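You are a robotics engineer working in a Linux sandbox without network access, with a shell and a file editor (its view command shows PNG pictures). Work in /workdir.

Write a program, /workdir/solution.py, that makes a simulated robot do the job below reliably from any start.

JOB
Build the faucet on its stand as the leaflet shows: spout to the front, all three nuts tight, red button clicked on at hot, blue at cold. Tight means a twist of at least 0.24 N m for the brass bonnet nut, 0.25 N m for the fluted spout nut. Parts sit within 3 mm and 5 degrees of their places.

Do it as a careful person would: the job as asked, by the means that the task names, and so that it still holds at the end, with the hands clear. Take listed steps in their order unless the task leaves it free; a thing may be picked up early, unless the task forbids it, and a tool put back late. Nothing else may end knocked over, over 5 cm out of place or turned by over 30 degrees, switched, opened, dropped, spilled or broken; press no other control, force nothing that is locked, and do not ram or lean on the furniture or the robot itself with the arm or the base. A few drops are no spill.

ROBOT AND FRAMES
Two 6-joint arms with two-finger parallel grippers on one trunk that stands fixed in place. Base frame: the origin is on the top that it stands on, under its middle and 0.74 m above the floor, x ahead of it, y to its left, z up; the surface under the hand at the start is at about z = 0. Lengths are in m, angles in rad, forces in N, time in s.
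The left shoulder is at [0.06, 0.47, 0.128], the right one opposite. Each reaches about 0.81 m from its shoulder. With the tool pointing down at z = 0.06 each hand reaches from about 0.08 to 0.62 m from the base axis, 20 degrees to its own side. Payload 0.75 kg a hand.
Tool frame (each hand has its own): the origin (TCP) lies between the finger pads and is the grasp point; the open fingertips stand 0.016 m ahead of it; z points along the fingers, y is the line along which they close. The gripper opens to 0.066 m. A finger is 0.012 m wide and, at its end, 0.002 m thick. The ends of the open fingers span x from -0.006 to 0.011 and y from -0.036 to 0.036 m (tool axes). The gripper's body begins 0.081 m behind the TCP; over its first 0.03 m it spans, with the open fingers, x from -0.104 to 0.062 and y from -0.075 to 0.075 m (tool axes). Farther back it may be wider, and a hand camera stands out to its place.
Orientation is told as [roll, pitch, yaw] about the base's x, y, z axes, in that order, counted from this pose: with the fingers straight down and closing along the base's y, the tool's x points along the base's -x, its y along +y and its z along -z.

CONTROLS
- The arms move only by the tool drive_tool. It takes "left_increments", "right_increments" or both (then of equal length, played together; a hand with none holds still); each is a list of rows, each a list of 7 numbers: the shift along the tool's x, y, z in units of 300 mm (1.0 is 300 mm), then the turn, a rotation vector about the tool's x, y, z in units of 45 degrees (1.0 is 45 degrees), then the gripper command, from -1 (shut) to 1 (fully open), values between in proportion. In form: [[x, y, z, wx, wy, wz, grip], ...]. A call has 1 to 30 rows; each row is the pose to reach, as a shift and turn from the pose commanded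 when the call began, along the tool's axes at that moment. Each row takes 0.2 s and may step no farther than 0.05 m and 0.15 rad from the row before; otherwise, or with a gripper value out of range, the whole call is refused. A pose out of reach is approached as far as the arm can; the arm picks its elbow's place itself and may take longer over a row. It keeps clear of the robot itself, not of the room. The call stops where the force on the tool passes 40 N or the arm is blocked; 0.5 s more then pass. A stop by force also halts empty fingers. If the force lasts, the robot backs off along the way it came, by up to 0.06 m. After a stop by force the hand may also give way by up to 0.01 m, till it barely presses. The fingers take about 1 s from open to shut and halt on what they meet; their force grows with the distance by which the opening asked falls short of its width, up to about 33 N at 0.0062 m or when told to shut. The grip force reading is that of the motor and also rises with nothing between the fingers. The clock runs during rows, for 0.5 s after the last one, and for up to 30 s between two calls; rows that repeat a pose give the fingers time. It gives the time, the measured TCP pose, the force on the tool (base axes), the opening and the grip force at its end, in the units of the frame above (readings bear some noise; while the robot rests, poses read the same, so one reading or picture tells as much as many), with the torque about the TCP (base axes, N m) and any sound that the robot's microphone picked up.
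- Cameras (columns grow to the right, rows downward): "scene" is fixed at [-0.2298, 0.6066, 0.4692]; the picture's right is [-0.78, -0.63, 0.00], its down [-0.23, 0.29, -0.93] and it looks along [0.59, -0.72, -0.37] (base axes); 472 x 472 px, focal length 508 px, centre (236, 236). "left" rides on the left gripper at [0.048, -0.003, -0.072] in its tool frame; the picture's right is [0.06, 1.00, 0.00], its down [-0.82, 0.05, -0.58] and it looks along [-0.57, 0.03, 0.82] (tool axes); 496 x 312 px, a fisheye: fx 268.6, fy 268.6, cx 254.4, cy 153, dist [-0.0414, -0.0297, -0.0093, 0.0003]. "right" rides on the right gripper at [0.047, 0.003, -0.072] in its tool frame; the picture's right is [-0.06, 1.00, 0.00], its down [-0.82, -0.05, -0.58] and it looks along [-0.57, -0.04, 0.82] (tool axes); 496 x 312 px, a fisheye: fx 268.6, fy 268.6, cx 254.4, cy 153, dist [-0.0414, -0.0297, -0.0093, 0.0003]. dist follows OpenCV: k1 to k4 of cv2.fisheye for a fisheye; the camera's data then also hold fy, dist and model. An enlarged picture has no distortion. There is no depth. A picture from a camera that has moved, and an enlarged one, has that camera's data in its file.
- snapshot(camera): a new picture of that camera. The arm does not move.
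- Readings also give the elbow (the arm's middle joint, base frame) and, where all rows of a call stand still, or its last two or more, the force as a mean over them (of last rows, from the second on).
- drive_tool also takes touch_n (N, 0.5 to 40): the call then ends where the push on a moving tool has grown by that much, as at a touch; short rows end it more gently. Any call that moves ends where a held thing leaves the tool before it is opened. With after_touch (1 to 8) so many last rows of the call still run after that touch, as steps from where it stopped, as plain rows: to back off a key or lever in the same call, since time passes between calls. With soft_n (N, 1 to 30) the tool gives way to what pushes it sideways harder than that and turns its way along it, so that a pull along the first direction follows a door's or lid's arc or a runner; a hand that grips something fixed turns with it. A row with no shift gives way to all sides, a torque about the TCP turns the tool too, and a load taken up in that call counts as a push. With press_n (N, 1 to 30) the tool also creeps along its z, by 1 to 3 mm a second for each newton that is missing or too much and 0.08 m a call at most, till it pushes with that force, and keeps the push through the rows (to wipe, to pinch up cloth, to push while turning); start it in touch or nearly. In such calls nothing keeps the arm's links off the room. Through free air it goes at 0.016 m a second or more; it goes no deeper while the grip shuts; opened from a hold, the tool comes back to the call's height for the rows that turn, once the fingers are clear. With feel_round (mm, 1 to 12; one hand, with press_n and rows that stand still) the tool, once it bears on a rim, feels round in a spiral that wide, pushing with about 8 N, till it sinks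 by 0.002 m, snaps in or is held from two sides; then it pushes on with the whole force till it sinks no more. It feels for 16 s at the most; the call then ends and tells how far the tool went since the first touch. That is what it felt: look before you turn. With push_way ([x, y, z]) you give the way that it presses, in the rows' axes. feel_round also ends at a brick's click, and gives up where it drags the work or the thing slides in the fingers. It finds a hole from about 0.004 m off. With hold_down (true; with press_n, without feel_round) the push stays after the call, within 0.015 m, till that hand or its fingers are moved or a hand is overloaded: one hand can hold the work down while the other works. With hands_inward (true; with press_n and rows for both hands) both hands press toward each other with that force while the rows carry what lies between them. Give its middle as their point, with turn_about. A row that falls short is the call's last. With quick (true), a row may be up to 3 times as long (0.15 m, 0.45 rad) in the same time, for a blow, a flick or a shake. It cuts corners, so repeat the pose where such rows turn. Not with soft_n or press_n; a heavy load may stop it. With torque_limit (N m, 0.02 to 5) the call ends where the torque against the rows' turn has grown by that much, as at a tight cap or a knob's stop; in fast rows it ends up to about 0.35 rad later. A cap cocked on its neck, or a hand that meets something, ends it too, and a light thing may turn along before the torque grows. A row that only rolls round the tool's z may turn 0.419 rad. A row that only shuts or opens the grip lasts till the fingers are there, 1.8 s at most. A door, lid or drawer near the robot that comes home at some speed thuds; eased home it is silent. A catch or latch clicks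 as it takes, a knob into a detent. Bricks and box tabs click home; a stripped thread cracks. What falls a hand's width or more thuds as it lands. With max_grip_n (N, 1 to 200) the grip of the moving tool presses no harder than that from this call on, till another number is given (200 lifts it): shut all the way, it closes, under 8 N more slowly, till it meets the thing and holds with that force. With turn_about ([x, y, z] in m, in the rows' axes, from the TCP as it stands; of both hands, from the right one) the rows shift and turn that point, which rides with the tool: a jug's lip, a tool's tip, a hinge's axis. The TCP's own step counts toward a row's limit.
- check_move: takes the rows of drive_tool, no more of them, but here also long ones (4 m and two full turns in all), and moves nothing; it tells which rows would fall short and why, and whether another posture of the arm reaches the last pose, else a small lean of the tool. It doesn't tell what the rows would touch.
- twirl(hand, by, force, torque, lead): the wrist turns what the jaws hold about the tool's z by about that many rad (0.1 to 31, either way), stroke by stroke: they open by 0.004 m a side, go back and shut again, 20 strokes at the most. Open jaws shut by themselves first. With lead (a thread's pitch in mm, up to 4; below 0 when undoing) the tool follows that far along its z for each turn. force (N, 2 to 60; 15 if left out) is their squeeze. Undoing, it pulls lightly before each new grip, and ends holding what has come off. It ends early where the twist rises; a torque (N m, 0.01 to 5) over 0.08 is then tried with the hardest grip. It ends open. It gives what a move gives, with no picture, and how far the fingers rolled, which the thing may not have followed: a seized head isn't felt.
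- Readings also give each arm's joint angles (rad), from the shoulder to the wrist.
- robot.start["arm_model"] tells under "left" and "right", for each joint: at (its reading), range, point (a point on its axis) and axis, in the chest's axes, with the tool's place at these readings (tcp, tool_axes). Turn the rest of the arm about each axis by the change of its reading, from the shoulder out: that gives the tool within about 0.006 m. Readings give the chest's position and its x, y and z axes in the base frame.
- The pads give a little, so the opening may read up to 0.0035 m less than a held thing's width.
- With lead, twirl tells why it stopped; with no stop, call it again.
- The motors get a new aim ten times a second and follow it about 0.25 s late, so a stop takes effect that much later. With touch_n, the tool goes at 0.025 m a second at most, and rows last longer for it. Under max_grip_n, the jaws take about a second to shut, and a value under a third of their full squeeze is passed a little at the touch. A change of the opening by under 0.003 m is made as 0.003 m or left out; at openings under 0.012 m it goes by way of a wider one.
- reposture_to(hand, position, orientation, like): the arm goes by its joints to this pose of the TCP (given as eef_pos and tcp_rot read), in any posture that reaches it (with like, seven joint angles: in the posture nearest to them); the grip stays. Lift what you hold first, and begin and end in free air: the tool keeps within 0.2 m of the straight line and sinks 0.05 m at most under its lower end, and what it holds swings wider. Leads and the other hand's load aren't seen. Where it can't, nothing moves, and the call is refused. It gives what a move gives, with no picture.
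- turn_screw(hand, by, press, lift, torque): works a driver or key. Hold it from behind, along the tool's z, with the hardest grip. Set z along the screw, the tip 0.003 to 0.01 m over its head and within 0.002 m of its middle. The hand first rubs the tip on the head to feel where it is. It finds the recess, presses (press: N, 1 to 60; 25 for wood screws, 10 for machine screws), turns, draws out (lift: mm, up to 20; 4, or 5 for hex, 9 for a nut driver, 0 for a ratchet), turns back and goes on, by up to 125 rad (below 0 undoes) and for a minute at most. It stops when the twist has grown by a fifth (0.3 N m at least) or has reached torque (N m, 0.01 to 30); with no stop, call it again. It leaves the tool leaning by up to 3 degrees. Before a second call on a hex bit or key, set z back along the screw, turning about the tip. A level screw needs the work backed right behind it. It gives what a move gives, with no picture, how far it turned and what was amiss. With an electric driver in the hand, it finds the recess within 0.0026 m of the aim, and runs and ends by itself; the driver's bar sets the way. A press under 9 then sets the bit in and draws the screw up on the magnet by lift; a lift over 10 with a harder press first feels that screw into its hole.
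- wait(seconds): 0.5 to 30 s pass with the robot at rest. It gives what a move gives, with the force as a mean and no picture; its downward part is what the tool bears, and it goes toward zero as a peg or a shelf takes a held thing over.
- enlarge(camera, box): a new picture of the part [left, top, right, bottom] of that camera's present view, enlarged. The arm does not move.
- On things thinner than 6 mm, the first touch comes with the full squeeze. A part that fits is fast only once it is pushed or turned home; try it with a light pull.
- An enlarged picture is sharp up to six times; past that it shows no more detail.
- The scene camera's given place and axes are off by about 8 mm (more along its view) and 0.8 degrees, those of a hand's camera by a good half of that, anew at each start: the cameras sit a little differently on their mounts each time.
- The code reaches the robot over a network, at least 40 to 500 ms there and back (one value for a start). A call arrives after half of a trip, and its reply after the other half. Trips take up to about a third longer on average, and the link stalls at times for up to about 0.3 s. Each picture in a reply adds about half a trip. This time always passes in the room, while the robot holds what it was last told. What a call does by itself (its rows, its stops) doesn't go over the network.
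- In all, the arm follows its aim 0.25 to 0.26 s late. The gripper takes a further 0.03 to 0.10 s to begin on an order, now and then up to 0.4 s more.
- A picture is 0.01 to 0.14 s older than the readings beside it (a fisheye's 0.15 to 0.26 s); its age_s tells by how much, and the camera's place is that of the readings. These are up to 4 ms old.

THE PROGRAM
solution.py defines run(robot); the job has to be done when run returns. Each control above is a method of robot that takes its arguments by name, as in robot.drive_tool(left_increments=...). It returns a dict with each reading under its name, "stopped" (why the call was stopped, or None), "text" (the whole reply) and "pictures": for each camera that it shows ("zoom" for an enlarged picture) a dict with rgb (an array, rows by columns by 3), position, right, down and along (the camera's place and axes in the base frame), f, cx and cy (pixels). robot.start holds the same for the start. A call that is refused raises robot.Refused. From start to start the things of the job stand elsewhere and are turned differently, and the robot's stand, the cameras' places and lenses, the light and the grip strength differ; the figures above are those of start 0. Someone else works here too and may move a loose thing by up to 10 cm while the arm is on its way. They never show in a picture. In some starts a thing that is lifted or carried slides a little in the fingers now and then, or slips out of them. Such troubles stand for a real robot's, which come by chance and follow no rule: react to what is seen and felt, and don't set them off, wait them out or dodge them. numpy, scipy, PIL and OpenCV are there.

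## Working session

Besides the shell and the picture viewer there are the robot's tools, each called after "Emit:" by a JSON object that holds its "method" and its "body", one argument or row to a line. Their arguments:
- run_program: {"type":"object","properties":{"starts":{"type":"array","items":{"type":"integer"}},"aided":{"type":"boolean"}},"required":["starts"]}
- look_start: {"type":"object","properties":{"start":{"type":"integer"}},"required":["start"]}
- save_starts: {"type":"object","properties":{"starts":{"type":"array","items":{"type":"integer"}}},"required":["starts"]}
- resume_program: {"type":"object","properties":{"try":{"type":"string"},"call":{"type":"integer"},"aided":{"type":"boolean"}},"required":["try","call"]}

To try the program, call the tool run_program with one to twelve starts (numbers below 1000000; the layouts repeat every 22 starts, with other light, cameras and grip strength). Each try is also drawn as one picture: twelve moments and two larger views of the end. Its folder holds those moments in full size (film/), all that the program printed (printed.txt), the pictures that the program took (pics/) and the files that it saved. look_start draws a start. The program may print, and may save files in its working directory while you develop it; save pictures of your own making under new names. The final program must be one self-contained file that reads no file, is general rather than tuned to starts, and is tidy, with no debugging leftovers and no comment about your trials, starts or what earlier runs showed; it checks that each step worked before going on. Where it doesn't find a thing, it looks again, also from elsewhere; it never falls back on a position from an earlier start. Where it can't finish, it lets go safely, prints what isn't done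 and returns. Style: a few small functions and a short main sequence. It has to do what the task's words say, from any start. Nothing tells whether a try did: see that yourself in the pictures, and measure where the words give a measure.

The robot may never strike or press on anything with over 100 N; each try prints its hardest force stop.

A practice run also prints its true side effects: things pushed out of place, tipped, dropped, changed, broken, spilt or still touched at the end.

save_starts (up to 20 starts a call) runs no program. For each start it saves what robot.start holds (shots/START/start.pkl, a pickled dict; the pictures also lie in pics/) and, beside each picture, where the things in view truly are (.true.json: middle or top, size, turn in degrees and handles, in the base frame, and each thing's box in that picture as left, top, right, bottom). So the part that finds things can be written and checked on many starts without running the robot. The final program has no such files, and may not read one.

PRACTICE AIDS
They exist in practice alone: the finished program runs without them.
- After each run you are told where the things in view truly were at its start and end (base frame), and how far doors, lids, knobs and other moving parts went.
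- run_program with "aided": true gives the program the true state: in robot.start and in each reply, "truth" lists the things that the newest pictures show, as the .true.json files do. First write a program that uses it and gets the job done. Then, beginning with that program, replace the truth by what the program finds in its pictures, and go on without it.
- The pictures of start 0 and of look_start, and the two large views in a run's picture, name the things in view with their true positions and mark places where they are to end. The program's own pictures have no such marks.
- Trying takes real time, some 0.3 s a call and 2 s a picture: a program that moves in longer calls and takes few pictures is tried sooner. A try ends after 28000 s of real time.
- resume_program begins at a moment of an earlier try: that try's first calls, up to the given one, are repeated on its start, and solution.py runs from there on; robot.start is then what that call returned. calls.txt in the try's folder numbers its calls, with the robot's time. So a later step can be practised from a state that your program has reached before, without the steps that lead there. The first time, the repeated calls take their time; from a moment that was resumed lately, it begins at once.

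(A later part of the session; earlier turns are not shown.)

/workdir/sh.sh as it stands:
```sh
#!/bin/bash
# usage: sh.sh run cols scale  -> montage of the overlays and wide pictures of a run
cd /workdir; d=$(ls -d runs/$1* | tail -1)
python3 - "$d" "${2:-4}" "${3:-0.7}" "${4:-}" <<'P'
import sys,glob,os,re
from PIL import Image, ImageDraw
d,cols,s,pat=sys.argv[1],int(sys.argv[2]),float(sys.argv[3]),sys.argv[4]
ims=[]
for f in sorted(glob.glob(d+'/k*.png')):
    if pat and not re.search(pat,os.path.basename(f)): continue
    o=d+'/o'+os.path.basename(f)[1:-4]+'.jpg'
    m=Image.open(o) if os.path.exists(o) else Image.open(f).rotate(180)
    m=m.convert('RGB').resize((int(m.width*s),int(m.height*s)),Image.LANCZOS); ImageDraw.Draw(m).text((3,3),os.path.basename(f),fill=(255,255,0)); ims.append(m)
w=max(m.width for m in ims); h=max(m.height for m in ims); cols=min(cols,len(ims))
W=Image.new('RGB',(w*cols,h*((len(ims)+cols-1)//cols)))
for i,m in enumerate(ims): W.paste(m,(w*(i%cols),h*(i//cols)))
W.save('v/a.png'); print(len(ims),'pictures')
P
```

```bash
cd /workdir; ./lg 050 200 | grep -vE 'found|tips' | head -230
```

```text
/workdir/runs/050_start2
== STEP 6 bonnet nut y=102 call 497 t=937 07:23:38 cpu 0 rss 110
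 plan bonnet nut left 4.5 (-41.8 322.1 34.9 h20 l8) -> (0.1 101.4 92.9 h-60 l8)
 pre bonnet nut k001 (-40.3 321.9 12.0 y14 t0.0) moved [1.7 -0.1 0. 0. -0. -5.6] c 0.24 TRUE d[-0.7 0.1 -0. ] z12 y134 t0
 reach [0.3 -1.7 0.1 -0. 0. -0.2] [0.3 -0.8 5.3]
 shut [0.5 -1.3 -0.6] w 30.9 f 29.9
 held bonnet nut k002 (0.1 101.6 127.9 y-60 t0.5) moved [-0.3 0.7 0. 0. -0. 0.3] c 0.23 TRUE d[-0.1 -0.5 0.1] z128 y60 t1
 over [-0.1 -0.2 54.8 0.3 0.2 0.1] headroom 61
 sink 4 46.3/3 39.8/3 33.7/4 .. 14.9/2 8.6/4 4.2/5 -0.0/8 -0.1/16 [-1.4 -0.5] [4. -6.2]
 stroke (-1.6 102.3 86.3 h-179 l1) w 30.9 Mz 0.06 [5.2 -7.9 7.3]
 stroke (-0.8 102.2 88.4 h-179 l0) w 30.9 Mz 0.06 [2.3 -3.4 3.9]
 stroke (-1.2 102.1 87.9 h-179 l0) w 30.9 Mz 0.02 [8.9 -14.9 11.8]
 stroke (-1.7 102.2 84.5 h-178 l1) w 30.9 Mz 0.04 [-2.9 1.9 2.7]
 stroke (-0.1 102.2 88.2 h-178 l0) w 31.2 Mz 0.06 [-5.2 6.7 -2.2]
 stroke (-2.7 102.3 84.7 h-177 l1) w 30.9 Mz 0.09 [1.9 -8.2 7.5]
 #582 drive_tool: stopped in row 5 (left hand): the torque grew by the amount asked; the commanded pose is now the measured one
 creep (-1.5 101.5 89.1 h-2 l0) twist 0.81 Mz 0.22 w 31.2
== STEP 7 diverter y=0 call 587 t=1105 07:29:12 cpu 2 rss 137
 plan diverter right 5.6 (190.5 -320.8 41.5 h30 l17) -> (-1.2 -1.2 138.5 h45 l17)
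 pre diverter k003 (193.0 -319.7 0.0 y-0 t0.0) moved [1. 0.3 0. -0. -0. -0. ] c 0.27 TRUE d[-1. -0.3 -0. ] z0 y160 t0
 reach [-0.4 1.5 0.7 0.2 0. 0.1] [2.2 0.5 4.9]
 shut [-0.6 1.6 -1.1] w 11.7 f 29.5
 held diverter k004 (-0.7 -2.0 129.2 y15 t0.5) moved [-1.5 -1.6 -0. 0. -0. 0. ] c 0.24 TRUE d[0.8 0.9 -2.2] z127 y180 t0
 over [0.5 1. 25.7 -0.1 -0.2 -0. ] headroom 31
 sink 4 24.1/12 24.1/15 24.1/14 [1. 1.5] [1.8 3.4]
 wiggle 1.2 [-0.2 -1.4 14.3]
 sink 4 6.3/4 1.0/5 -0.0/16 -0.0/18 [-0.1 -0.5] [2.3 3.4]
 sink 4 15.7/2 10.6/6 3.3/4 0.9/12 0.9/12 0.9/12 [0.4 0. ] [5.5 7. ]
 proud 0.9
== STEP 8 seal ring y=0 call 627 t=1176 07:30:56 cpu 3 rss 137
 plan seal ring right 7.3 (150.0 -244.1 35.0 h90 l0) -> (-118.4 1.0 15.0 h30 l0)
 pre seal ring k005 (151.2 -245.0 20.0 y-0 t0.0) moved [1.2 1. 0. -0. 0. -0. ] c 0.43 TRUE d[-0.2 -0. -0. ] z20 y0 t0
 reach [-0.5 0. -0.3 0.2 0.1 -0.2] [2.5 1.8 3.8]
 shut [-1.1 -0.3 -2.3] w 37.8 f 30.2
 #637 drive_tool: stopped in row 7 (right hand): the held thing left the tool; the commanded pose is now the measured one
 TROUBLE the right hand was stopped: stopped in row 7 (right hand): the held thing left the tool; the commanded pose is now the measured one
 plan seal ring right 7.3 (150.0 -244.1 35.0 h90 l0) -> (-118.4 1.0 15.0 h30 l0)
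 pre seal ring k020 (151.1 -246.2 20.0 y-0 t0.0) moved [1.1 -0.2 0. -0. 0. -0. ] c 0.38 TRUE d[-1.1 0.2 -0. ] z20 y8 t0
 reach [-0.9 0. -1.4 -0. 0.1 -0.2] [2.2 0.1 3.5]
 shut [-2.1 0.3 -2.6] w 37.2 f 30.2
 #682 drive_tool: stopped in row 7 (right hand): the held thing left the tool; the commanded pose is now the measured one
 TROUBLE the right hand was stopped: stopped in row 7 (right hand): the held thing left the tool; the commanded pose is now the measured one
 plan seal ring right 6.6 (148.2 -248.0 35.9 h-0 l8) -> (-119.8 0.1 15.9 h30 l8)
 pre seal ring k035 (147.7 -247.8 20.0 y0 t0.0) moved [-0.3 0.2 -0. 0. -0. 0. ] c 0.24 TRUE d[-1.8 -0.2 3. ] z13 y16 t25
 reach [-0.5 0.9 -0.7 0.1 0.2 0.1] [-4.1 -0.6 2.4]
 shut [-0.1 -0.3 -1.1] w 36.9 f 30.4
 #726 drive_tool: stopped in row 6 (right hand): the held thing left the tool; the commanded pose is now the measured one
 TROUBLE the right hand was stopped: stopped in row 6 (right hand): the held thing left the tool; the commanded pose is now the measured one
 plan seal ring right 7.3 (150.0 -244.1 35.0 h90 l0) -> (-118.4 1.0 15.0 h30 l0)
 pre seal ring k050 (149.6 -245.8 20.0 y-0 t0.0) moved [-0.4 0.2 0. 0. 0. -0. ] c 0.39 TRUE d[-0.6 -0.2 -0. ] z20 y15 t0
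 reach [-0.1 -0.7 -1.3 0.1 0.2 0.1] [0.9 0.4 3.4]
 shut [-0.5 -0.8 -2.5] w 36.9 f 28.7
 #770 drive_tool: stopped in row 7 (right hand): the held thing left the tool; the commanded pose is now the measured one
 TROUBLE the right hand was stopped: stopped in row 7 (right hand): the held thing left the tool; the commanded pose is now the measured one
 sink 4 7.4/3 5.4/4 3.9/9 3.8/16 [0.4 0.2] [-1.1 -1.3]
 TROUBLE the seal ring is not in the fingers
 plan seal ring right 7.3 (146.0 -244.1 35.0 h90 l0) -> (-118.4 1.0 15.0 h30 l0)
 pre seal ring k065 (146.9 -246.1 20.0 y0 t0.0) moved [0.9 -0.1 -0. -0. -0. 0. ] c 0.15 TRUE d[-3.9 0.1 2. ] z10 y12 t33
 TROUBLE the seal ring is not where it was
 plan seal ring right 6.7 (146.2 -246.0 35.9 h-0 l8) -> (-119.8 0.1 15.9 h30 l8)
 pre seal ring k080 (145.8 -245.8 20.0 y-0 t0.0) moved [-0.2 0.2 0. 0. -0. -0. ] c 0.25 TRUE d[-2.9 -0.2 2. ] z10 y12 t33
 reach [0. 0.3 -0.6 0. 0.1 -0.1] [7.7 2.4 -2.8]
 shut [0. -0.1 -0.3] w 36.9 f 29.4
 #857 drive_tool: stopped in row 7 (right hand): the held thing left the tool; the commanded pose is now the measured one
 TROUBLE the right hand was stopped: stopped in row 7 (right hand): the held thing left the tool; the commanded pose is now the measured one
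```

```bash
cd /workdir && ./tr 050 578 587 | cut -c1-170; echo; ./tr 050 634 640 | cut -c1-170; echo; ./tr 050 768 780 | cut -c1-170; grep -h -B3 -A6 -i 'left the tool' runs/0[0-4]*/dev.log | cut -c1-200 | head -60; ./sh.sh 050 3 0.6 'ring'
```

```text
#578 l rows 11 (-3.5 100.4 87.2 h63 l0) F [-2 2 -2] w 45.9/46.0 lag [-0 -9 4 3 -1 4] bias [-0 1 4 1 -2 1] dq [0 -1 -0 -2 -1 4186]
#579 l rows 3 (0.1 100.8 89.7 h63 l0) F [-13 17 -4] w 45.9/46.0 lag [-3 13 0 -4 0 1] bias [-0 1 4 1 -2 1] dq [-5 2 -13 -2 4 -0]
#580 l rows 1 (-0.9 101.2 89.4 h63 l0) F [-7 8 3] w 31.2/0.0 lag [-4 15 -4 -5 0 5] bias [0 3 4 -0 -2 1] dq [0 -2 5 1 0 -4]
#581 l rows 2 (-0.9 101.2 89.3 h63 l0) F [-7 7 3] w 31.2/0.0 lag [-3 13 -1 -6 -3 5] bias [0 3 4 -0 -2 1] dq [-0 2 -4 1 3 -0]
#582 l rows 15 (-1.5 101.5 89.1 h-2 l0) F [5 -5 3] w 31.2/0.0 lag [-1 3 13 3 -2 -3062] bias [0 3 4 -0 -2 1] dq [1 1 -0 -3 -3 -1127]
#583 l rows 2 (-1.5 101.5 89.1 h-2 l0) F [10 -13 6] w 31.2/0.0 lag [-0 3 12 2 -1 -58] bias [0 3 4 -0 -2 1] dq [-0 -1 1 1 -1 5]
#584 l rows 3 (-1.2 101.3 89.1 h-1 l0) F [13 -18 8] w 31.2/0.0 lag [0 -8 4 0 -1 -5] bias [0 3 4 -0 -2 1] dq [-0 -0 0 -0 -2 6]
#585 l rows 1 (-1.3 101.3 89.1 h0 l0) F [2 -4 0] w 46.2/46.0 lag [0 -8 5 -1 -1 -32] bias [0 3 4 -0 -2 1] dq [-0 0 -0 1 1 27]
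#586 l rows 2 (-1.2 101.4 89.2 h0 l0) F [2 -2 -0] w 46.2/46.0 lag [1 -8 5 -1 -2 -31] bias [0 3 4 -0 -2 1] dq [-0 -0 -0 0 0 -0]
#587 l rows 7 (-1.3 101.5 109.7 h3 l0) F [-13 16 -4] w 46.2/46.0 lag [0 13 -0 -0 -2 -38] bias [0 3 4 -0 -2 1] dq [-0 1 -70 0 70 39]

#634 r rows 5 (150.7 -243.1 34.7 h90 l0) F [2 2 4] w 51.9/52.0 lag [-5 4 8 -7 -8 5] bias [-4 -8 5 -2 -7 2] dq [-2 12 14 4 -30 1]
#635 r rows 1 (150.1 -243.4 32.7 h90 l0) F [4 3 7] w 37.8/27.0 lag [-5 3 2 -7 -1 2] bias [-3 -8 4 -5 -6 3] dq [-0 0 6 -0 -7 3]
#636 r rows 2 (150.1 -243.4 32.7 h90 l0) F [3 2 6] w 37.8/27.0 lag [-5 3 2 -7 -1 2] bias [-3 -8 4 -5 -6 3] dq [0 0 0 0 0 0]
#637 r rows 10 (150.1 -244.0 58.1 h90 l0) F [4 1 2] w 25.5/27.0 lag [-3 -53 -26 -2 35 3] bias [-3 -8 4 -5 -6 3] dq [-0 -30 -37 -2 69 4]
#638 r rows 3 (150.6 -244.5 58.1 h90 l0) F [9 3 -1] w 25.5/27.0 lag [-2 -18 5 -4 -5 4] bias [-3 -8 4 -5 -6 3] dq [-1 0 -1 -0 -1 -1]
#639 r rows 1 (150.9 -244.6 58.1 h89 l0) F [15 5 0] w 47.7/48.0 lag [-2 -17 4 -4 -3 -0] bias [-3 -8 4 -5 -6 3] dq [-0 -0 1 -1 -2 4]
#640 r rows 2 (150.8 -244.7 58.1 h89 l0) F [13 5 -0] w 47.7/48.0 lag [-2 -17 3 -4 -3 -0] bias [-3 -8 4 -5 -6 3] dq [-0 -0 1 -0 -0 -0]

#768 r rows 1 (149.0 -244.6 32.6 h90 l0) F [-4 -1 4] w 36.9/27.0 lag [-1 16 1 1 -0 4] bias [-1 6 -1 3 -1 -1] dq [-1 0 4 3 -4 -0]
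#769 r rows 2 (149.0 -244.6 32.5 h90 l0) F [-6 -1 4] w 36.9/27.0 lag [-1 16 1 1 -0 1] bias [-1 6 -1 3 -1 -1] dq [0 0 0 -0 -0 2]
#770 r rows 11 (148.6 -245.1 51.9 h90 l1) F [-2 -0 -1] w 28.2/27.0 lag [-0 -46 -39 4 52 4] bias [-1 6 -1 3 -1 -1] dq [-1 -23 -28 -0 56 -1]
#771 r rows 3 (148.5 -244.7 54.4 h90 l1) F [2 1 -7] w 28.2/27.0 lag [-1 -29 -6 1 2 0] bias [-1 6 -1 3 -1 -1] dq [-0 0 -9 3 14 -1]
#772 r rows 18 (119.6 -88.9 35.3 h90 l0) F [2 3 5] w 28.2/27.0 lag [0 14 6 6 -5 -6] bias [-1 6 -1 3 -1 -1] dq [298 175 -250 -7 67 301]
#773 r rows 2 (119.6 -88.9 31.9 h90 l0) F [-1 0 3] w 28.2/27.0 lag [-5 10 12 12 -12 -4] bias [-3 3 -0 8 -2 -3] dq [-0 6 -0 0 -3 -2]
#774 r rows 2 (120.0 -88.6 29.9 h90 l0) F [2 2 4] w 28.2/27.0 lag [-5 12 12 12 -11 -4] bias [-3 3 -0 8 -2 -3] dq [0 1 5 -0 -9 0]
#775 r rows 2 (120.2 -88.7 28.4 h90 l0) F [2 0 9] w 27.9/27.0 lag [-4 12 14 12 -13 -4] bias [-3 3 -0 8 -2 -3] dq [-0 2 1 -0 -3 -0]
#776 r rows 2 (120.4 -88.7 28.3 h90 l0) F [-1 -1 16] w 27.6/27.0 lag [-4 27 15 11 -11 -5] bias [-3 3 -0 8 -2 -3] dq [-1 -2 4 1 -5 1]
#777 r rows 3 (120.4 -88.7 28.5 h90 l0) F [3 4 2] w 27.9/27.0 lag [-3 -7 -0 8 -2 -3] bias [-3 3 -0 8 -2 -3] dq [0 -0 -0 0 1 -0]
#778 r rows 1 (119.7 -88.3 28.5 h90 l0) F [-2 -2 -0] w 48.0/48.0 lag [-3 -8 2 6 -7 -5] bias [-3 3 -0 8 -2 -3] dq [1 1 -2 2 4 2]
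#779 r rows 2 (119.9 -88.3 28.6 h90 l0) F [-3 -2 0] w 48.0/48.0 lag [-3 -9 4 6 -7 -5] bias [-3 3 -0 8 -2 -3] dq [-0 1 -1 0 1 -0]
#780 r rows 7 (119.7 -88.2 45.7 h90 l0) F [1 1 -6] w 48.0/48.0 lag [-3 -31 -12 7 8 -3] bias [-3 3 -0 8 -2 -3] dq [0 -17 -27 1 45 0]
  shut: width 0.0311 grip 33.3 moved [ 0.   -0.01 -0.4  -0.   -0.   -0.  ]
  grip [ 0.16 -0.52 22.07]
  held [-1.18 -0.26  2.38 -0.06  1.03  0.01] share 0.54 score 0.30 width 0.0311
   #159 drive_tool: stopped in row 6 (right hand): the held thing left the tool; the commanded pose is now the measured one
  held [ 2.36 -0.1  -3.67 -0.3  -0.4   0.01] share 0.16 score -0.00 width 0.0
  approach 4 [-0.08 -3.89 -8.71 -1.67  0.84 -0.19]
CHECKPOINT nut_over 165
   #166 drive_tool: stopped in row 2 (right hand): the force on the tool passed its limit at 46 N (the readings are from after the stop); the commanded pose is now the measured one
   aim z 95.8 part [  1.84 -98.36 115.75] tilt [-1.04 -1.73] F [-1.2 -3.8  0.3] w 0.0 stopped in row 2 (right hand): the force on the tool passed its limit at 46 N (the readings are from after the sto
CHECKPOINT nut_on 166
--
  grasp miss [-1.7  -0.88 -1.58 -0.31  0.41  0.07]
  shut: width 0.0382 grip 18.8 moved [-0.69 -0.2  -1.76 -0.    0.25  0.46]
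  grip [ 3.29 -0.14 15.81]
   #340 drive_tool: stopped in row 6 (right hand): the held thing left the tool; the commanded pose is now the measured one
  held [ 3.64 -0.16  2.35 -0.06  0.61  0.  ] share 0.06 score 0.02 width 0.0
  held [-1.45  0.78  2.35  0.05 -2.18  0.  ] share 0.14 score 0.05 width 0.0
  approach 4 [ 0.69 -0.36  1.86 -0.16 -0.33 -0.07]
CHECKPOINT ring_over 349
   F  0 part [ -0.74   0.52 120.03] tilt [-0.17 -0.34] F [ 1.   3.6 16.1] w 0.0 
   F  4 part [ -0.74   0.52 120.03] tilt [-0.17 -0.34] F [-3.  -4.  13.8] w 0.0 
--
  grasp miss [ 1.14 -2.31  0.69 -0.24 -0.47 -0.16]
  shut: width 0.0382 grip 12.3 moved [ 0.58 -1.03 -0.36 -0.13 -0.35 -0.01]
  grip [ 2.11 -1.42 13.94]
   #507 drive_tool: stopped in row 6 (right hand): the held thing left the tool; the commanded pose is now the measured one
  held [ 3.63  0.01  3.3  -0.09  1.35  0.  ] share 0.07 score 0.05 width 0.0345
  over [-2.53  2.49 -2.    0.18  0.79  0.54]
CHECKPOINT ring_over 512
  F  0 part [  1.89  -1.73 131.76] tilt [-0.36  0.22] F [0.1 1.5 4.1] w 0.0345 
  F  0 part [  2.08  -1.53 129.85] tilt [-0.36  0.22] F [0.6 1.6 4.9] w 0.0345 
  F  0 part [  2.29  -1.01 127.83] tilt [-0.4   0.11] F [-0.3  3.3  4.6] w 0.0345 
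--
  up [ 0.09 -0.37  4.7 ] 0.0386 3.6
  up [-0.11  0.08  9.86] 0.0357 6.7
  up [ 0.36 -0.52 15.06] 0.0363 19.9
   #510 drive_tool: stopped in row 2 (right hand): the held thing left the tool; the commanded pose is now the measured one
  guess [ 1.91 -1.76  3.37 -0.37 -0.61 -0.15] F [ 0.3  1.  -0.4]
  up [ 0.68 -0.27 16.84] 0.0214 0.0
('ring', array([ 148., -315.,   22.]), 'z', [0.02, 0.024], 'yaw', -84.0, 'tilt', 0)
TRIAL 0 5 [ 149.43 -314.26   20.05] 0.24507042253521127 ('ring', array([ 148., -315.,   22.]), 'z', [0.02, 0.024], 'yaw', -84.0, 'tilt', 0)
  miss [ 0.44  0.23  0.41 -0.08  0.09  0.05]
  shut 0.0384 4.4
  up [0.89 0.03 7.97] 0.037 9.3
  up [-0.11 -0.2  11.85] 0.0375 7.9
   #522 drive_tool: stopped in row 4 (right hand): the held thing left the tool; the commanded pose is now the measured one
  guess [ 1.9  -0.52  5.81 -0.25 -0.84  0.04] F [ 1.  -0.9  0.3]
  up [ 0.65 -1.64 17.4 ] 0.0239 0.1
('ring', array([ 141., -311.,   24.]), 'z', [0.008, 0.041], 'yaw', -66.0, 'tilt', 33)
TRIAL 38 200 [ 146.26 -310.14   20.  ] 0.14124293785310735 ('ring', array([ 139., -311.,   24.]), 'z', [0.008, 0.04], 'yaw', -62.0, 'tilt', 32)
  miss [ 0.51 -0.11  0.3   0.05 -0.06 -0.14]
  shut 0.0384 2.0
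--
  shut 0.0315 8.8
  up [-0.21 -0.07  1.64] 0.0317 9.4
  up [-0.62 -0.34  3.18] 0.0317 9.9
   #579 drive_tool: stopped in row 6 (right hand): the held thing left the tool; the commanded pose is now the measured one
  guess [ 1.63 -0.69  3.44 -0.39 -0.66 -0.15] F [-1.5  0.3 -0.8]
  up [ 0.27  0.53 15.93] 0.0143 0.1
('ring', array([ 142., -299.,   26.]), 'z', [0.018, 0.035], 'yaw', -90.0, 'tilt', 15)
6 pictures
```

View /workdir/v/a.png

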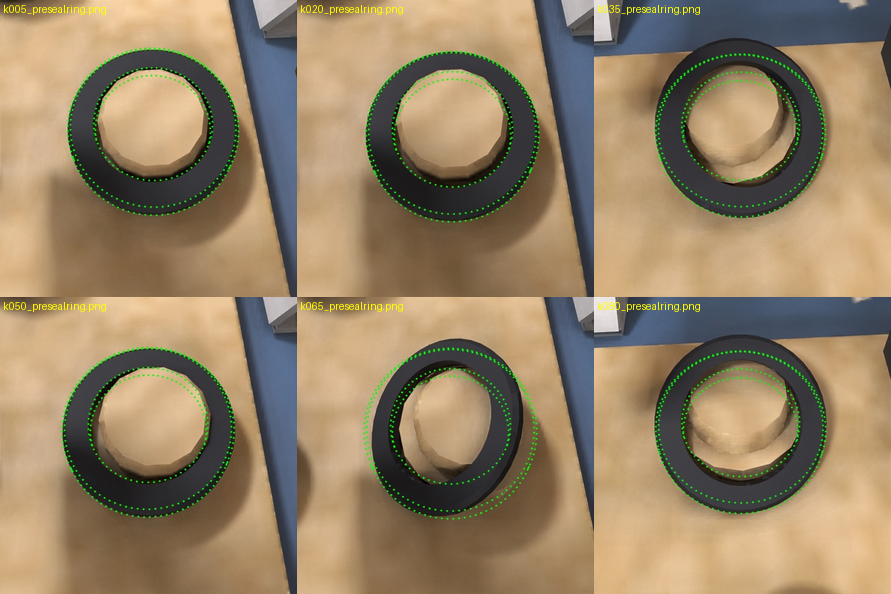

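```bash
cd /workdir && grep -l -E 'TRIAL|ring' runs/0[0-4]*/dev.log | tr '\n' ' '; echo; for d in $(grep -l -E "TRIAL" runs/0[0-4]*/dev.log); do echo "## $d"; grep -E 'TRIAL|shut|up |left the' $d | cut -c1-110 | head -60; done | head -170
```

```text
runs/009_start0/dev.log runs/019_start0/dev.log runs/020_start0/dev.log runs/025_start0/dev.log runs/026_start0/dev.log runs/027_start0/dev.log runs/028_start0/dev.log runs/029_start0/dev.log runs/031_start0/dev.log runs/032_start0/dev.log runs/033_start0/dev.log runs/036_start0/dev.log runs/037_start0/dev.log runs/038_start0/dev.log runs/045_start0/dev.log runs/046_start0/dev.log runs/046_start2/dev.log runs/048_start0/dev.log runs/048_start2/dev.log runs/049_start2/dev.log 
## runs/026_start0/dev.log
TRIAL 0 3 [ 150.78 -314.71   20.02] 0.300561797752809 ('ring', array([ 149., -315.,   22.]), 'z', [0.02, 0.024
  shut 0.0386 3.5
  up [ 0.09 -0.37  4.7 ] 0.0386 3.6
  up [-0.11  0.08  9.86] 0.0357 6.7
  up [ 0.36 -0.52 15.06] 0.0363 19.9
   #510 drive_tool: stopped in row 2 (right hand): the held thing left the tool; the commanded pose is now the
  up [ 0.68 -0.27 16.84] 0.0214 0.0
TRIAL 0 5 [ 149.43 -314.26   20.05] 0.24507042253521127 ('ring', array([ 148., -315.,   22.]), 'z', [0.02, 0.0
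  shut 0.0384 4.4
  up [0.89 0.03 7.97] 0.037 9.3
  up [-0.11 -0.2  11.85] 0.0375 7.9
   #522 drive_tool: stopped in row 4 (right hand): the held thing left the tool; the commanded pose is now the
  up [ 0.65 -1.64 17.4 ] 0.0239 0.1
TRIAL 38 200 [ 146.26 -310.14   20.  ] 0.14124293785310735 ('ring', array([ 139., -311.,   24.]), 'z', [0.008,
  shut 0.0384 2.0
  up [0.3  0.07 5.18] 0.038 0.0
  up [ 0.6   0.11 10.07] 0.038 0.1
  up [ 0.99  0.14 15.53] 0.038 0.0
  up [ 0.19  0.29 19.64] 0.038 0.0
TRIAL 0 2 [ 150.06 -312.17   19.99] 0.15211267605633802 ('ring', array([ 143., -313.,   24.]), 'z', [0.009, 0.
  shut 0.0386 4.7
  up [-0.31 -0.14  2.07] 0.0386 4.1
  up [-0.52 -0.24  7.93] 0.038 1.4
  up [ 0.68 -0.63 17.06] 0.023 0.2
  up [ 1.17 -0.36 20.98] 0.0071 3.9
TRIAL 37 200 [ 151.23 -314.92   19.99] 0.10704225352112676 ('ring', array([ 145., -298.,   23.]), 'z', [0.01, 
  shut 0.0368 0.1
  up [1.19 0.15 4.93] 0.0368 0.0
  up [0.78 0.24 9.25] 0.0368 0.1
  up [ 0.16  0.32 14.96] 0.0368 0.0
  up [ 0.75 -0.76 20.34] 0.0368 0.0
TRIAL 0 8 [ 151.41 -315.95   20.  ] 0.11797752808988764 ('ring', array([ 136., -293.,   22.]), 'z', [0.01, 0.0
  shut 0.0315 8.8
  up [-0.21 -0.07  1.64] 0.0317 9.4
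  up [-0.62 -0.34  3.18] 0.0317 9.9
   #579 drive_tool: stopped in row 6 (right hand): the held thing left the tool; the commanded pose is now the
  up [ 0.27  0.53 15.93] 0.0143 0.1
TRIAL 0 3 [ 150.72 -314.74   20.  ] 0.11797752808988764 ('ring', array([ 143., -301.,   24.]), 'z', [0.009, 0.
  shut 0.0409 1.9
  up [ 1.97 -2.63  3.27] 0.0255 1.9
  up [0.78 1.52 9.83] 0.009 0.1
  up [ 0.38  0.97 12.27] 0.0069 17.1
  up [ 0.27  0.52 17.16] 0.0069 17.3
TRIAL 0 3 [ 150.99 -315.03   20.  ] 0.10393258426966293 ('ring', array([ 143., -298.,   23.]), 'z', [0.009, 0.
  shut 0.0317 4.9
  up [-0.41 -0.26  1.44] 0.0317 4.8
  up [-1.13 -0.45  5.67] 0.0317 4.6
   #606 drive_tool: stopped in row 3 (right hand): the held thing left the tool; the commanded pose is now the
  up [-0.31 -0.09 10.93] 0.023 5.7
```

```bash
cd /workdir && for r in 027 028 029 031 032 033; do echo "## $r"; cut -c1-170 runs/${r}_start0/dev.log | head -42; done | head -190; diff <(tail -60 runs/028_start0/solution.py) /dev/null | cut -c3- | tail -45
```

```text
## 027
  miss [-0.41 -0.62  0.28 -0.04  0.12 -0.12]
CHECKPOINT ring_at 505
  shut 0.0377 33.1
  up [-0.01  0.45  4.4 ] 0.0377 32.3
  up [ 0.47 -1.31  7.1 ] 0.0315 33.1
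  up [-0.34 -1.67  8.04] 0.0315 32.9
  up [-0.75 -1.83 11.59] 0.0228 32.9
CHECKPOINT ring_up 511
open 0 0.0225 33.1
open 0 0.0223 32.5
open 18 0.0223 19.8
open 18 0.0223 19.7
open 22 0.0223 32.4
open 22 0.0223 32.3
open 26 0.0262 0.0
open 26 0.0262 0.2
open 30 0.0301 0.1
open 30 0.0301 0.1
open 33 0.0331 0.1
open 33 0.0331 0.1
open 36 0.0361 0.0
open 36 0.0361 0.0
## 028
  miss [ 0.27 -0.91 -0.24 -0.03 -0.    0.15]
CHECKPOINT ring_at 505
  shut 0.0377 33.1
  up [0.19 0.44 4.19] 0.0377 33.2
  up [ 0.48 -1.5   8.48] 0.0223 33.4
  up [ 0.27 -1.49  9.41] 0.0223 33.1
  up [ 0.15  0.37 19.81] 0.017 32.8
CHECKPOINT ring_up 512
open 0 0.017 33.2
open 0 0.017 32.9
open 18 0.0182 0.0
open 18 0.0182 0.0
open 22 0.0221 0.0
open 22 0.0221 0.1
open 26 0.026 0.2
open 26 0.026 0.1
open 29 0.0292 0.1
open 29 0.0292 0.1
open 32 0.0322 0.0
open 32 0.0322 0.1
open 35 0.0352 0.0
open 35 0.0352 0.1
## 029
   #513 drive_tool: stopped in row 4 (right hand): the held thing left the tool; the commanded pose is now the measured one
  over [-0.6  -0.64  0.86  0.22 -0.01 -0.04]
CHECKPOINT ring_over 517
  F  0 part [ -0.27   1.25 130.08] tilt [-0.15 -0.07] F [ 3.8  6.9 15.6] w 0.0 
  F  4 part [ -0.36   1.01 130.03] tilt [-0.25 -0.3 ] F [ 0.4  2.3 15.2] w 0.0 
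  wiggle 1.2 part [ -1.49   0.03 130.11] tilt [0.13 0.06] F [ 5.5 10.7  6.2] w 0.0 
  F  0 part [ -1.03   0.38 130.15] tilt [-0.09 -0.18] F [ 0.  -1.2 10.3] w 0.0 
  F  4 part [ -1.03   0.38 130.05] tilt [-0.09 -0.18] F [-1.1 -3.5 14.1] w 0.0 
  wiggle 2.2 part [ -1.27   0.31 130.3 ] tilt [0.01 0.12] F [ 6.5 12.8  6.7] w 0.0 
  F  0 part [ -1.01   0.89 130.12] tilt [-0.2  -0.23] F [-1.3 -2.6  6.6] w 0.0 
  F  4 part [ -1.01   0.98 130.02] tilt [-0.2  -0.23] F [ 2.1  2.6 17.8] w 0.0 
  wiggle 3.2 part [ -1.36   0.83 130.21] tilt [0.25 0.07] F [ 5.7 12.7  7.4] w 0.0 
  F  0 part [ -1.21   0.82 130.12] tilt [ 0.03 -0.28] F [ 0.5  1.8 13.1] w 0.0 
  F  4 part [ -1.15   0.9  130.1 ] tilt [-0.2  -0.28] F [-0.6 -0.1 14.5] w 0.0 
  F  0 part [ -1.15   0.9  130.1 ] tilt [-0.2  -0.28] F [ 1.1  1.2 10.1] w 0.0 
  F  4 part [ -1.15   0.9  130.1 ] tilt [-0.2  -0.28] F [ 3.2  4.7 18.1] w 0.0 
  F  0 part [ -1.15   0.9  130.1 ] tilt [-0.2  -0.28] F [ 1.2  2.4 11.3] w 0.0 
  F  4 part [ -1.15   0.92 130.09] tilt [-0.2  -0.34] F [ 2.4  4.9 18.1] w 0.0 
  wiggle 1.2 part [ -1.42   0.73 130.26] tilt [0.02 0.01] F [ 5.7 11.2  5. ] w 0.0 
  F  0 part [ -1.19   0.8  130.09] tilt [-0.14 -0.28] F [-0.2  0.8  7.4] w 0.0 
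  F  4 part [ -1.09   0.9  130.09] tilt [-0.14 -0.28] F [ 2.7  4.9 18. ] w 0.0 
  wiggle 2.2 part [ -1.31   0.54 130.08] tilt [0.24 0.08] F [ 6.1 11.9  7.1] w 0.0 
  F  0 part [ -0.72   1.03 129.98] tilt [-0.08 -0.34] F [ 2.8  6.2 13.8] w 0.0 
  F  4 part [ -0.71   1.06 129.85] tilt [-0.13 -0.45] F [ 0.2  3.1 17.6] w 0.0 
  wiggle 3.2 part [ -1.11   0.48 130.14] tilt [-0.17  0.18] F [ 5.7 12.7  6.9] w 0.0 
  F  0 part [ -0.76   1.01 129.93] tilt [-0.37 -0.34] F [ 3.3  7.5 14.9] w 0.0 
  F  4 part [ -0.91   1.03 129.83] tilt [-0.26 -0.39] F [ 1.3  3.6 15.4] w 0.0 
  F  0 part [ -1.21   0.93 129.83] tilt [-0.26 -0.39] F [ 1.2  0.1 11.4] w 0.0 
  F  4 part [ -1.11   1.03 129.73] tilt [-0.26 -0.39] F [ 3.1  5.9 18.2] w 0.0 
ring set [ -1.09   1.86 123.87] share 0.16 ('ring', array([-1.,  1., 58.]), 'z', [0.056, 0.061], 'yaw', -40.0, 'tilt', 1)
('swing', array([-78.,   1.,  92.]), 'z', [0.05, 0.135], 'yaw', -90.0, 'tilt', 4)
CHECKPOINT ring2 550
## 031
ring at [ 151.41 -313.94   19.99] share 0.26 score 0.40
  grasp miss [-0.35 -0.34 -0.55 -0.08 -0.16 -0.11]
  shut: width 0.0368 grip 32.5 moved [ 0.01  0.03 -0.3   0.27  0.02  0.17]
  grip [ 2.5  -0.25 15.25]
  held [2.03 0.11 2.48 0.01 1.11 0.  ] share 0.07 score 0.02 width 0.0168
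  over [-1.63  0.91  0.07  0.11  0.45  0.13]
CHECKPOINT ring_over 533
  F  0 part [  1.11  -0.4  130.52] tilt [-0.45 -0.  ] F [2.1 0.8 7.8] w 0.0168 
  F  4 part [  2.74   0.17 129.86] tilt [-0.61 -0.24] F [ 1.9  0.8 13.4] w 0.0168 
  wiggle 1.2 part [  1.81  -0.09 130.45] tilt [-0.22  0.05] F [ 7.  11.7  6.6] w 0.0168 
  F  0 part [  2.91   0.05 130.08] tilt [-0.61 -0.13] F [ 4.   3.1 10.6] w 0.0168 
  F  4 part [  3.2    0.15 129.98] tilt [-0.61 -0.13] F [ 5.1  5.9 19.7] w 0.0168 
  wiggle 2.2 part [  0.6    0.44 130.32] tilt [-0.21 -0.06] F [ 4.9 10.4  6. ] w 0.0168 
  F  0 part [  0.93   0.35 130.  ] tilt [-0.33 -0.12] F [ 1.5  1.3 12. ] w 0.017 
  F  4 part [  1.05   0.58 129.97] tilt [-0.44 -0.24] F [ 1.8  2.2 17.7] w 0.017 
  wiggle 3.2 part [  0.67   0.16 130.31] tilt [-0.21 -0.12] F [ 6.8 12.1  8.3] w 0.0168 
  F  0 part [  1.1    0.07 130.09] tilt [-0.32 -0.18] F [ 0.4 -1.6  8.9] w 0.0168 
  F  4 part [  1.64   0.3  129.85] tilt [-0.49 -0.3 ] F [-2.2 -4.4 13. ] w 0.017 
  F  0 part [  1.64   0.38 130.06] tilt [-0.49 -0.24] F [-2.  -3.9  7.2] w 0.017 
  F  4 part [  2.08   0.49 129.83] tilt [-0.66 -0.31] F [ 1.  -0.8 15.9] w 0.0168 
  F  0 part [  1.98   0.39 130.03] tilt [-0.66 -0.31] F [ 3.4  3.4 13. ] w 0.017 
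  F  4 part [  2.69   0.6  129.93] tilt [-0.72 -0.31] F [ 4.6  5.8 19.6] w 0.017 
  wiggle 1.2 part [  1.22  -0.53 130.36] tilt [-0.23  0.23] F [ 5.9 10.2  7. ] w 0.017 
  F  0 part [  2.41   0.05 129.96] tilt [-0.62 -0.12] F [ 3.2  1.8 10.9] w 0.0168 
  F  4 part [  2.84   0.15 129.85] tilt [-0.73 -0.13] F [ 2.9  3.7 16.7] w 0.0168 
  wiggle 2.2 part [  1.61   0.   130.32] tilt [-0.34  0.12] F [ 7.3 11.4  7.5] w 0.017 
  F  0 part [  2.25   0.07 130.07] tilt [-0.5  -0.12] F [ 3.   4.2 10.3] w 0.0168 
  F  4 part [  2.81   0.14 129.95] tilt [-0.74 -0.07] F [ 1.2 -1.2 13.6] w 0.0168 
  wiggle 3.2 part [  1.45  -0.11 130.45] tilt [-0.23  0.23] F [ 7.  11.2  6.4] w 0.017 
  F  0 part [  3.03   0.29 129.84] tilt [-0.62 -0.18] F [ 4.7  5.3 12.3] w 0.0168 
  F  4 part [  3.16   0.18 129.83] tilt [-0.73 -0.19] F [ 4.9  6.5 17.8] w 0.0168 
  F  0 part [  3.26   0.18 130.03] tilt [-0.73 -0.19] F [ 0.3 -0.1  9. ] w 0.017 
  F  4 part [  3.26   0.18 129.73] tilt [-0.73 -0.19] F [ 2.8  4.1 15.9] w 0.017 
ring set [ -0.03   4.48 120.53] share 0.21 ('ring', array([  0.,  -1., 116.]), 'z', [0.101, 0.132], 'yaw', -14.0, 'tilt', 32)
('swing', array([-79.,   1.,  92.]), 'z', [0.05, 0.135], 'yaw', -90.0, 'tilt', 4)
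CHECKPOINT ring2 566
## 032
low 0.0168 32.9 [109.29 -82.94  15.74]
flat [109.3  -83.23  11.99] 0.4422535211267606 ('ring', array([108., -84.,  14.]), 'z', [0.012, 0.016], 'yaw', -15.0, 'tilt', 0)
CHECKPOINT flat 540
miss [-0.58  0.07 -0.33  0.14  0.07 -0.25]
grip [ 1.81  0.67 16.53] [ 1.1  1.6 10.5]
in 0.0094 0.3 [107.62 -83.35  12.03]
open15 0.0147 0.0 [107.05 -82.98  12.17]
open19 0.0182 0.1 [107.56 -83.23  11.89]
open23 0.0184 0.1 [107.52 -83.37  12.04]
up 0.0184 0.0 [106.11 -83.77  31.89]
up2 0.0184 0.1 [105.22 -83.91  92.23]
CHECKPOINT inside 557
## 033
  over [-0.39 -0.11  0.64  0.18  0.13 -0.16]
post [ 0.5 -0.2 42.5] 0.18352059925093633
[-0.24  0.5   0.56  0.08  0.02  0.01]
  F  0 part [  0.94  -0.32 119.54] tilt [-0.02  0.08] F [1.9 3.6 9.8] w 0.0186 
  F  0 part [  1.04  -0.18 119.52] tilt [-0.01 -0.03] F [ 3.3  6.1 14.7] w 0.0186 
on 0.0186 0.0 [ -0.66  -0.45 119.42]
CHECKPOINT on 565
off 0.0136 3.6 [ -0.85  -0.29 119.1 ]
('ring', array([ -3.,   0., 116.]), 'z', [0.104, 0.128], 'yaw', -17.0, 'tilt', 25) ('swing', array([-78.,   1.,  92.]), 'z', [0.05, 0.135], 'yaw', -90.0, 'tilt', 4)
CHECKPOINT ring2 572
        z = h.tool[2, 3]; n = int(abs(angle) / steps / 0.12) + 1
        path = []
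        for j in range(1, n + 1):
            t = about(centre, angle * (k - 1 + j / n) / steps, t0); t[2, 3] = z - 0.2 * MM * j / n
            path.append(h.angles_for(t))
        ok = h.follow(path, press)
        behind = path[-1][5] - h.angles[5]
        log('  spin %4.0f' % np.degrees(angle * k / steps), h.tool[:3, 3] * 1000, 'F', h.force, 'Mz', h.reply[h.side + '_moment'][2], 'behind %.0f' % (behind * 1000), 'q6 %.2f' % h.angles[5], 'w', h.width, '' if ok else h.reply['stopped'])
        if not ok or behind > limit: return False
    return True

def regrip(h, centre, back, z, wide):
    h.follow([h.angles], 0)
    h.jaws(wide)
    n = int(back / 1.0) + 1
    h.move(*[pose([*centre, z], turn(back * (k + 1) / n * UP) @ level(h.tool[:3, :3])) for k in range(n)])
    b = h.tool
    h.jaws(0); h.send([h.order] * 2)
    log('  regrip at', b[:3, 3] * 1000, '->', mm(gap(b, h.tool)), 'w', h.width, 'q6 %.2f' % h.angles[5])
def level(rot):
    return pointing(np.arctan2(-rot[1, 0], -rot[0, 0]))

def run(robot):
    robot, L, R, k = restore(robot, '023_start0/cp_spout.pkl')
    h = R; h.bias *= 0; h.lessons = 0
    rot = pointing(0.5); place = P(151, -315, 20)
    grasp = lambda p: pose(p[:3, 3] - 1.5 * MM * UP - rot @ [0.002, 0, TIP], rot)
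    h.opening = OPEN
    h.move(raised(h.tool, 0.05), raised(grasp(place), 0.12), raised(grasp(place), 0.06)); h.move(raised(grasp(place), 0.03)); h.locate()
    v = h.close_up(place[:3, 3], 0.03)
    p2, share, score = snap(v, RING, place, lattice(6 * MM, 0.5 * MM, [1, 0, 0], [0, 1, 0]), spread(4 * MM, 4 * MM, 0.03 * MM, 0.002, 0.002, 0.002))
    h.opening = 50 * MM
    h.move(raised(grasp(p2), 0.014), pace=4 * MM); h.move(grasp(p2), pace=4 * MM); log('  miss', mm(gap(h.tool, grasp(p2))))
    g = invert(h.tool) @ p2
    checkpoint(robot, 'ring_at', L, R, g=g)
    h.jaws(0); h.send([h.order] * 3); t = h.tool
    log('  shut', h.width, h.reply['right_grasp_force'])
    for j in range(4):
        ok = h.move(raised(t, 0.005 * (j + 1)), pace=3 * MM, press=0); log('  up', mm(gap(t, h.tool))[:3], h.width, h.reply['right_grasp_force'])
    h.move(raised(t, 0.03), pace=3 * MM); checkpoint(robot, 'ring_up', L, R, g=g)
    for o in (0, 18, 22, 26, 29, 32, 35):
        h.jaws(o * MM)
        for j in range(2):
            h.send([h.order] * 8); log('open', o, h.width, h.reply['right_grasp_force'])
        v = h.close_up(placed(h.tool @ g, 0.002 * UP), 0.03); v.camera = h.seat; keep_fit(v, 'ring%d' % o, RING, g)
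```

```bash
cd /workdir && ls runs/028_start0/*.png runs/027_start0/*.png runs/03[1-9]_start0/k*.png | tr '\n' ' '; python3 - <<'P'
import glob
from PIL import Image, ImageDraw
fs=sorted(glob.glob('/workdir/runs/028_start0/k*.png'))+sorted(glob.glob('/workdir/runs/027_start0/k*.png'))
ims=[Image.open(f).rotate(180).resize((300,300)) for f in fs][:16]
W=Image.new('RGB',(1200,300*((len(ims)+3)//4)))
for i,(m,f) in enumerate(zip(ims,fs)): ImageDraw.Draw(m).text((3,3),f[14:],fill=(255,255,0)); W.paste(m,(300*(i%4),300*(i//4)))
W.save('/workdir/v/a.png')
P
for r in 034 035 036 037 038; do echo "## $r"; cut -c1-170 runs/${r}_start0/dev.log | head -24; done
```

```text
runs/027_start0/film.png runs/027_start0/k001_ring0.png runs/027_start0/k002_ring18.png runs/027_start0/k003_ring22.png runs/027_start0/k004_ring26.png runs/027_start0/k005_ring30.png runs/027_start0/k006_ring33.png runs/027_start0/k007_ring36.png runs/028_start0/film.png runs/028_start0/k001_ring0.png runs/028_start0/k002_ring18.png runs/028_start0/k003_ring22.png runs/028_start0/k004_ring26.png runs/028_start0/k005_ring29.png runs/028_start0/k006_ring32.png runs/028_start0/k007_ring35.png runs/031_start0/k001_ring_pre.png runs/031_start0/k002_ring_held.png runs/031_start0/k003_ring_over.png runs/031_start0/k004_ring_down.png runs/031_start0/k005_ring_set.png runs/032_start0/k001_low.png runs/032_start0/k002_flat.png runs/032_start0/k003_in.png runs/032_start0/k004_open15.png runs/032_start0/k005_open19.png runs/032_start0/k006_open23.png runs/032_start0/k007_up.png runs/032_start0/k008_up2.png runs/033_start0/k001_post.png runs/033_start0/k002_on.png runs/033_start0/k003_off.png runs/033_start0/k004_after.png runs/036_start0/k001_up.png runs/036_start0/k002_over.png runs/036_start0/k003_on.png runs/036_start0/k004_on.png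 runs/036_start0/k005_on.png runs/036_start0/k006_off.png runs/036_start0/k007_after.png runs/037_start0/k001_on.png runs/037_start0/k002_off.png runs/037_start0/k003_after.png runs/038_start0/k001_on.png runs/038_start0/k002_on.png runs/038_start0/k003_off.png runs/038_start0/k004_after.png runs/039_start0/k001_cap_pre.png runs/039_start0/k002_cap_held.png runs/039_start0/k003_cap_set.png ## 034
1.57 model [-0. -0.  0.  0. -0. -0.] joints [-0.13  0.08  0.17 -0.02 -0.02  0.01] [0.3845, -0.1737, 0.1793] [-0.04, -0.01, 1.63]
  pic [-1.72 -0.41  0.15  0.02  0.1  -0.01] ['stopped', 'text', '1.99 times; it has an f, cx and cy of its own'] [ 0.38 -0.22  0.25]
  pic [-1.71 -0.4   0.15  0.03  0.09 -0.01] ['stopped', 'text', '1.99 times; it has an f, cx and cy of its own'] [ 0.38 -0.22  0.25]
  wait [ 0.1   0.1   0.9   0.12 -0.11 -0.  ]
   #562 snapshot: taken
  snap [-1.48 -0.34  1.1   0.08  0.01 -0.04]
0.5 model [-0. -0. -0.  0. -0.  0.] joints [ 0.15  0.28 -0.    0.03  0.05  0.03] [0.3886, -0.1738, 0.1785] [-0.019, -0.033, 0.551]
  pic [-0.78  0.44  0.16  0.02  0.06  0.01] ['stopped', 'text', '1.99 times; it has an f, cx and cy of its own'] [ 0.34 -0.2   0.25]
  pic [-0.67  0.44  0.16  0.02  0.05  0.01] ['stopped', 'text', '1.99 times; it has an f, cx and cy of its own'] [ 0.34 -0.2   0.25]
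  wait [0.2 0.1 0.1 0.  0.  0. ]
   #567 snapshot: taken
  snap [-0.55  0.55  0.28  0.03  0.03  0.01]
-0.5 model [-0. -0.  0.  0. -0.  0.] joints [ 0.22 -0.11  0.5   0.    0.01  0.  ] [0.3889, -0.1753, 0.1785] [0.024, -0.026, -0.443]
  pic [ 0.83 -0.37  0.18 -0.03 -0.01  0.02] ['stopped', 'text', '1.99 times; it has an f, cx and cy of its own'] [ 0.34 -0.15  0.25]
  pic [ 0.73 -0.37  0.18 -0.02 -0.01  0.01] ['stopped', 'text', '1.99 times; it has an f, cx and cy of its own'] [ 0.34 -0.15  0.25]
  wait [-0.1 -0.2  0.3  0.   0.   0. ]
   #572 snapshot: taken
  snap [ 0.76 -0.56  0.39 -0.   -0.03  0.  ]
1.57 model [ 0. -0.  0.  0. -0.  0.] joints [ 0.26  0.01  0.12  0.05  0.02 -0.01] [0.3844, -0.1728, 0.1784] [-0.044, 0.0, 1.632]
  pic [-1.82 -0.27  0.09  0.04  0.12 -0.02] ['stopped', 'text', '1.99 times; it has an f, cx and cy of its own'] [ 0.38 -0.22  0.25]
  pic [-1.82 -0.27  0.09  0.04  0.12 -0.02] ['stopped', 'text', '1.99 times; it has an f, cx and cy of its own'] [ 0.38 -0.22  0.25]
  wait [-0.1  -0.2   0.1   0.11  0.01  0.  ]
   #577 snapshot: taken
  snap [-2.01 -0.46  0.2   0.05  0.12 -0.02]
## 035
## 036
miss [-1.17  0.23 -0.47 -0.17 -0.03  0.11]
grip [ 1.92  1.33 18.25] [1.5 1.6 7.7]
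up 0.0207 [111.12 -82.72  32.22]
  over [-0.28 -0.56  1.99  0.28 -0.23  0.08]
over 0.0207 [ -2.8    0.47 131.02]
CHECKPOINT over 553
[ 0.26 -0.74 -1.13 -0.02  0.05 -0.15]
  F  0 part [ -3.12  -0.58 119.53] tilt [-0.06  0.09] F [0.9 2.  4.3] w 0.0207 
  F  0 part [ -2.98  -0.45 119.4 ] tilt [-0.17 -0.03] F [ 2.3  4.6 15.7] w 0.0207 
on 0.0207 [ -2.98  -0.45 119.4 ]
  wiggle 1.2 part [ -3.07  -0.35 119.44] tilt [0.06 0.04] F [3.  7.1 3.4] w 0.0207 
  F  0 part [ -3.03  -0.4  119.29] tilt [-0.05 -0.14] F [ 1.2  1.5 13.1] w 0.0207 
on 0.0207 [ -3.03  -0.4  119.29]
  wiggle 2.2 part [ -3.01  -0.08 119.33] tilt [-0.07  0.1 ] F [ 5.4 12.2  7.3] w 0.0207 
  F  0 part [ -2.87  -0.11 119.18] tilt [-0.17 -0.14] F [-2.8 -6.9  5.6] w 0.0207 
on 0.0207 [ -2.87  -0.11 119.18]
off 0.0133 [ -0.14  -1.07 117.29]
('ring', array([ -3.,   0., 116.]), 'z', [0.103, 0.129], 'yaw', -20.0, 'tilt', 25) ('swing', array([-78.,   1.,  92.]), 'z', [0.05, 0.135], 'yaw', -90.0, 'tilt', 4)
CHECKPOINT ring2 570
## 037
-2 0 [ -1.72  -0.4  119.99] [ -1.77  -0.41 119.53] [-1.5 -2.4  9.2]
-1.2 0 [ -1.11  -0.29 121.38] [ -1.41  -0.24 119.52] [ 0.7  2.2 14.1]
0 0 [  0.15   0.03 120.57] [ -0.36   0.13 119.51] [-0.3  2.3 12.2]
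1.2 0 [  1.8    0.62 122.06] [  1.57   0.47 119.39] [ 4.6  5.6 16.3]
2 0 [  2.02  -0.16 121.38] [  1.91  -0.1  119.55] [ 1.3  2.4 13. ]
0 -2 [ -0.1   -2.18 119.68] [ -0.02  -1.8  119.36] [ 0.1  1.2 13.3]
0 -1 [  0.11  -1.08 120.4 ] [  0.05  -1.25 119.15] [-1.2  1.2 11.7]
0 1 [ -0.25   1.47 123.17] [  0.43   0.93 119.2 ] [ 2.4  5.8 16.5]
0 2 [  0.16   1.7  120.21] [  0.09   2.22 119.34] [ 2.1  4.  14.2]
0 0 [ -0.48  -0.32 120.42] [ -0.24  -0.01 119.26] [ 2.4  6.4 15.8]
on 0.0207 [ -0.24  -0.01 119.26]
off 0.0166 [ -1.01   0.21 117.32]
('ring', array([ -3.,   0., 116.]), 'z', [0.103, 0.129], 'yaw', -21.0, 'tilt', 25) ('swing', array([-78.,   1.,  92.]), 'z', [0.05, 0.135], 'yaw', -90.0, 'tilt', 4)
CHECKPOINT ring2 591
## 038
on 0.0207 [  0.08   0.24 117.59]
1.0 0.0 [  0.11   0.2  117.54] [ -7.9 -11.    2.4]
0.7 0.7 [  0.52   0.46 117.55] [ -6.6 -13.5   3.2]
0.0 1.0 [  0.42   0.56 117.45] [ 4.2  4.7 16.9]
-0.7 0.7 [  0.14   0.51 117.67] [ 7.7 12.1  6.3]
-1.0 0.0 [  0.14   0.43 117.56] [ 6.3  7.7 15.8]
-0.7 -0.7 [ -0.29  -0.24 117.6 ] [-1.7 -1.8  5.5]
-0.0 -1.0 [ -0.23  -0.26 117.49] [ 0.7  2.5 13.8]
0.7 -0.7 [ -0.17  -0.33 117.53] [ -7.4 -11.    2.5]
1.7 -0.0 [  0.65   0.54 117.35] [ -7.2 -10.6   2.8]
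1.2 1.2 [  0.74   0.68 117.34] [ 0.1  1.1 13.3]
0.0 1.7 [  0.83   0.67 117.24] [ 1.4 -0.1 13.3]
-1.2 1.2 [  0.12   0.59 117.59] [ 8.1 12.4  4.9]
-1.7 0.0 [ -0.13   0.13 117.55] [ 9.5 12.3  3.3]
-1.2 -1.2 [ -0.2   -0.16 117.7 ] [ 7.3 13.   0.5]
-0.0 -1.7 [ -0.07  -0.49 117.53] [-5.4 -9.5  1.7]
1.2 -1.2 [  0.1   -0.38 117.59] [ -6.7 -10.2   2.9]
2.4 -0.0 [  0.96   0.24 117.5 ] [ -6.2 -10.5   2.8]
1.7 1.7 [  1.48   0.51 117.36] [ -7.5 -16.    3.2]
0.0 2.4 [  1.04   0.89 117.6 ] [ 6.1 10.2  3. ]
-1.7 1.7 [  0.34   1.02 117.58] [ 9.4 12.4  5.3]
-2.4 0.0 [ -0.31   0.35 117.54] [ 9.8 12.7  2.8]
-1.7 -1.7 [ -0.26  -0.38 117.59] [ 8.3 14.9  3.9]
-0.0 -2.4 [ -0.17  -0.65 117.48] [0.1 2.5 8.3]
```

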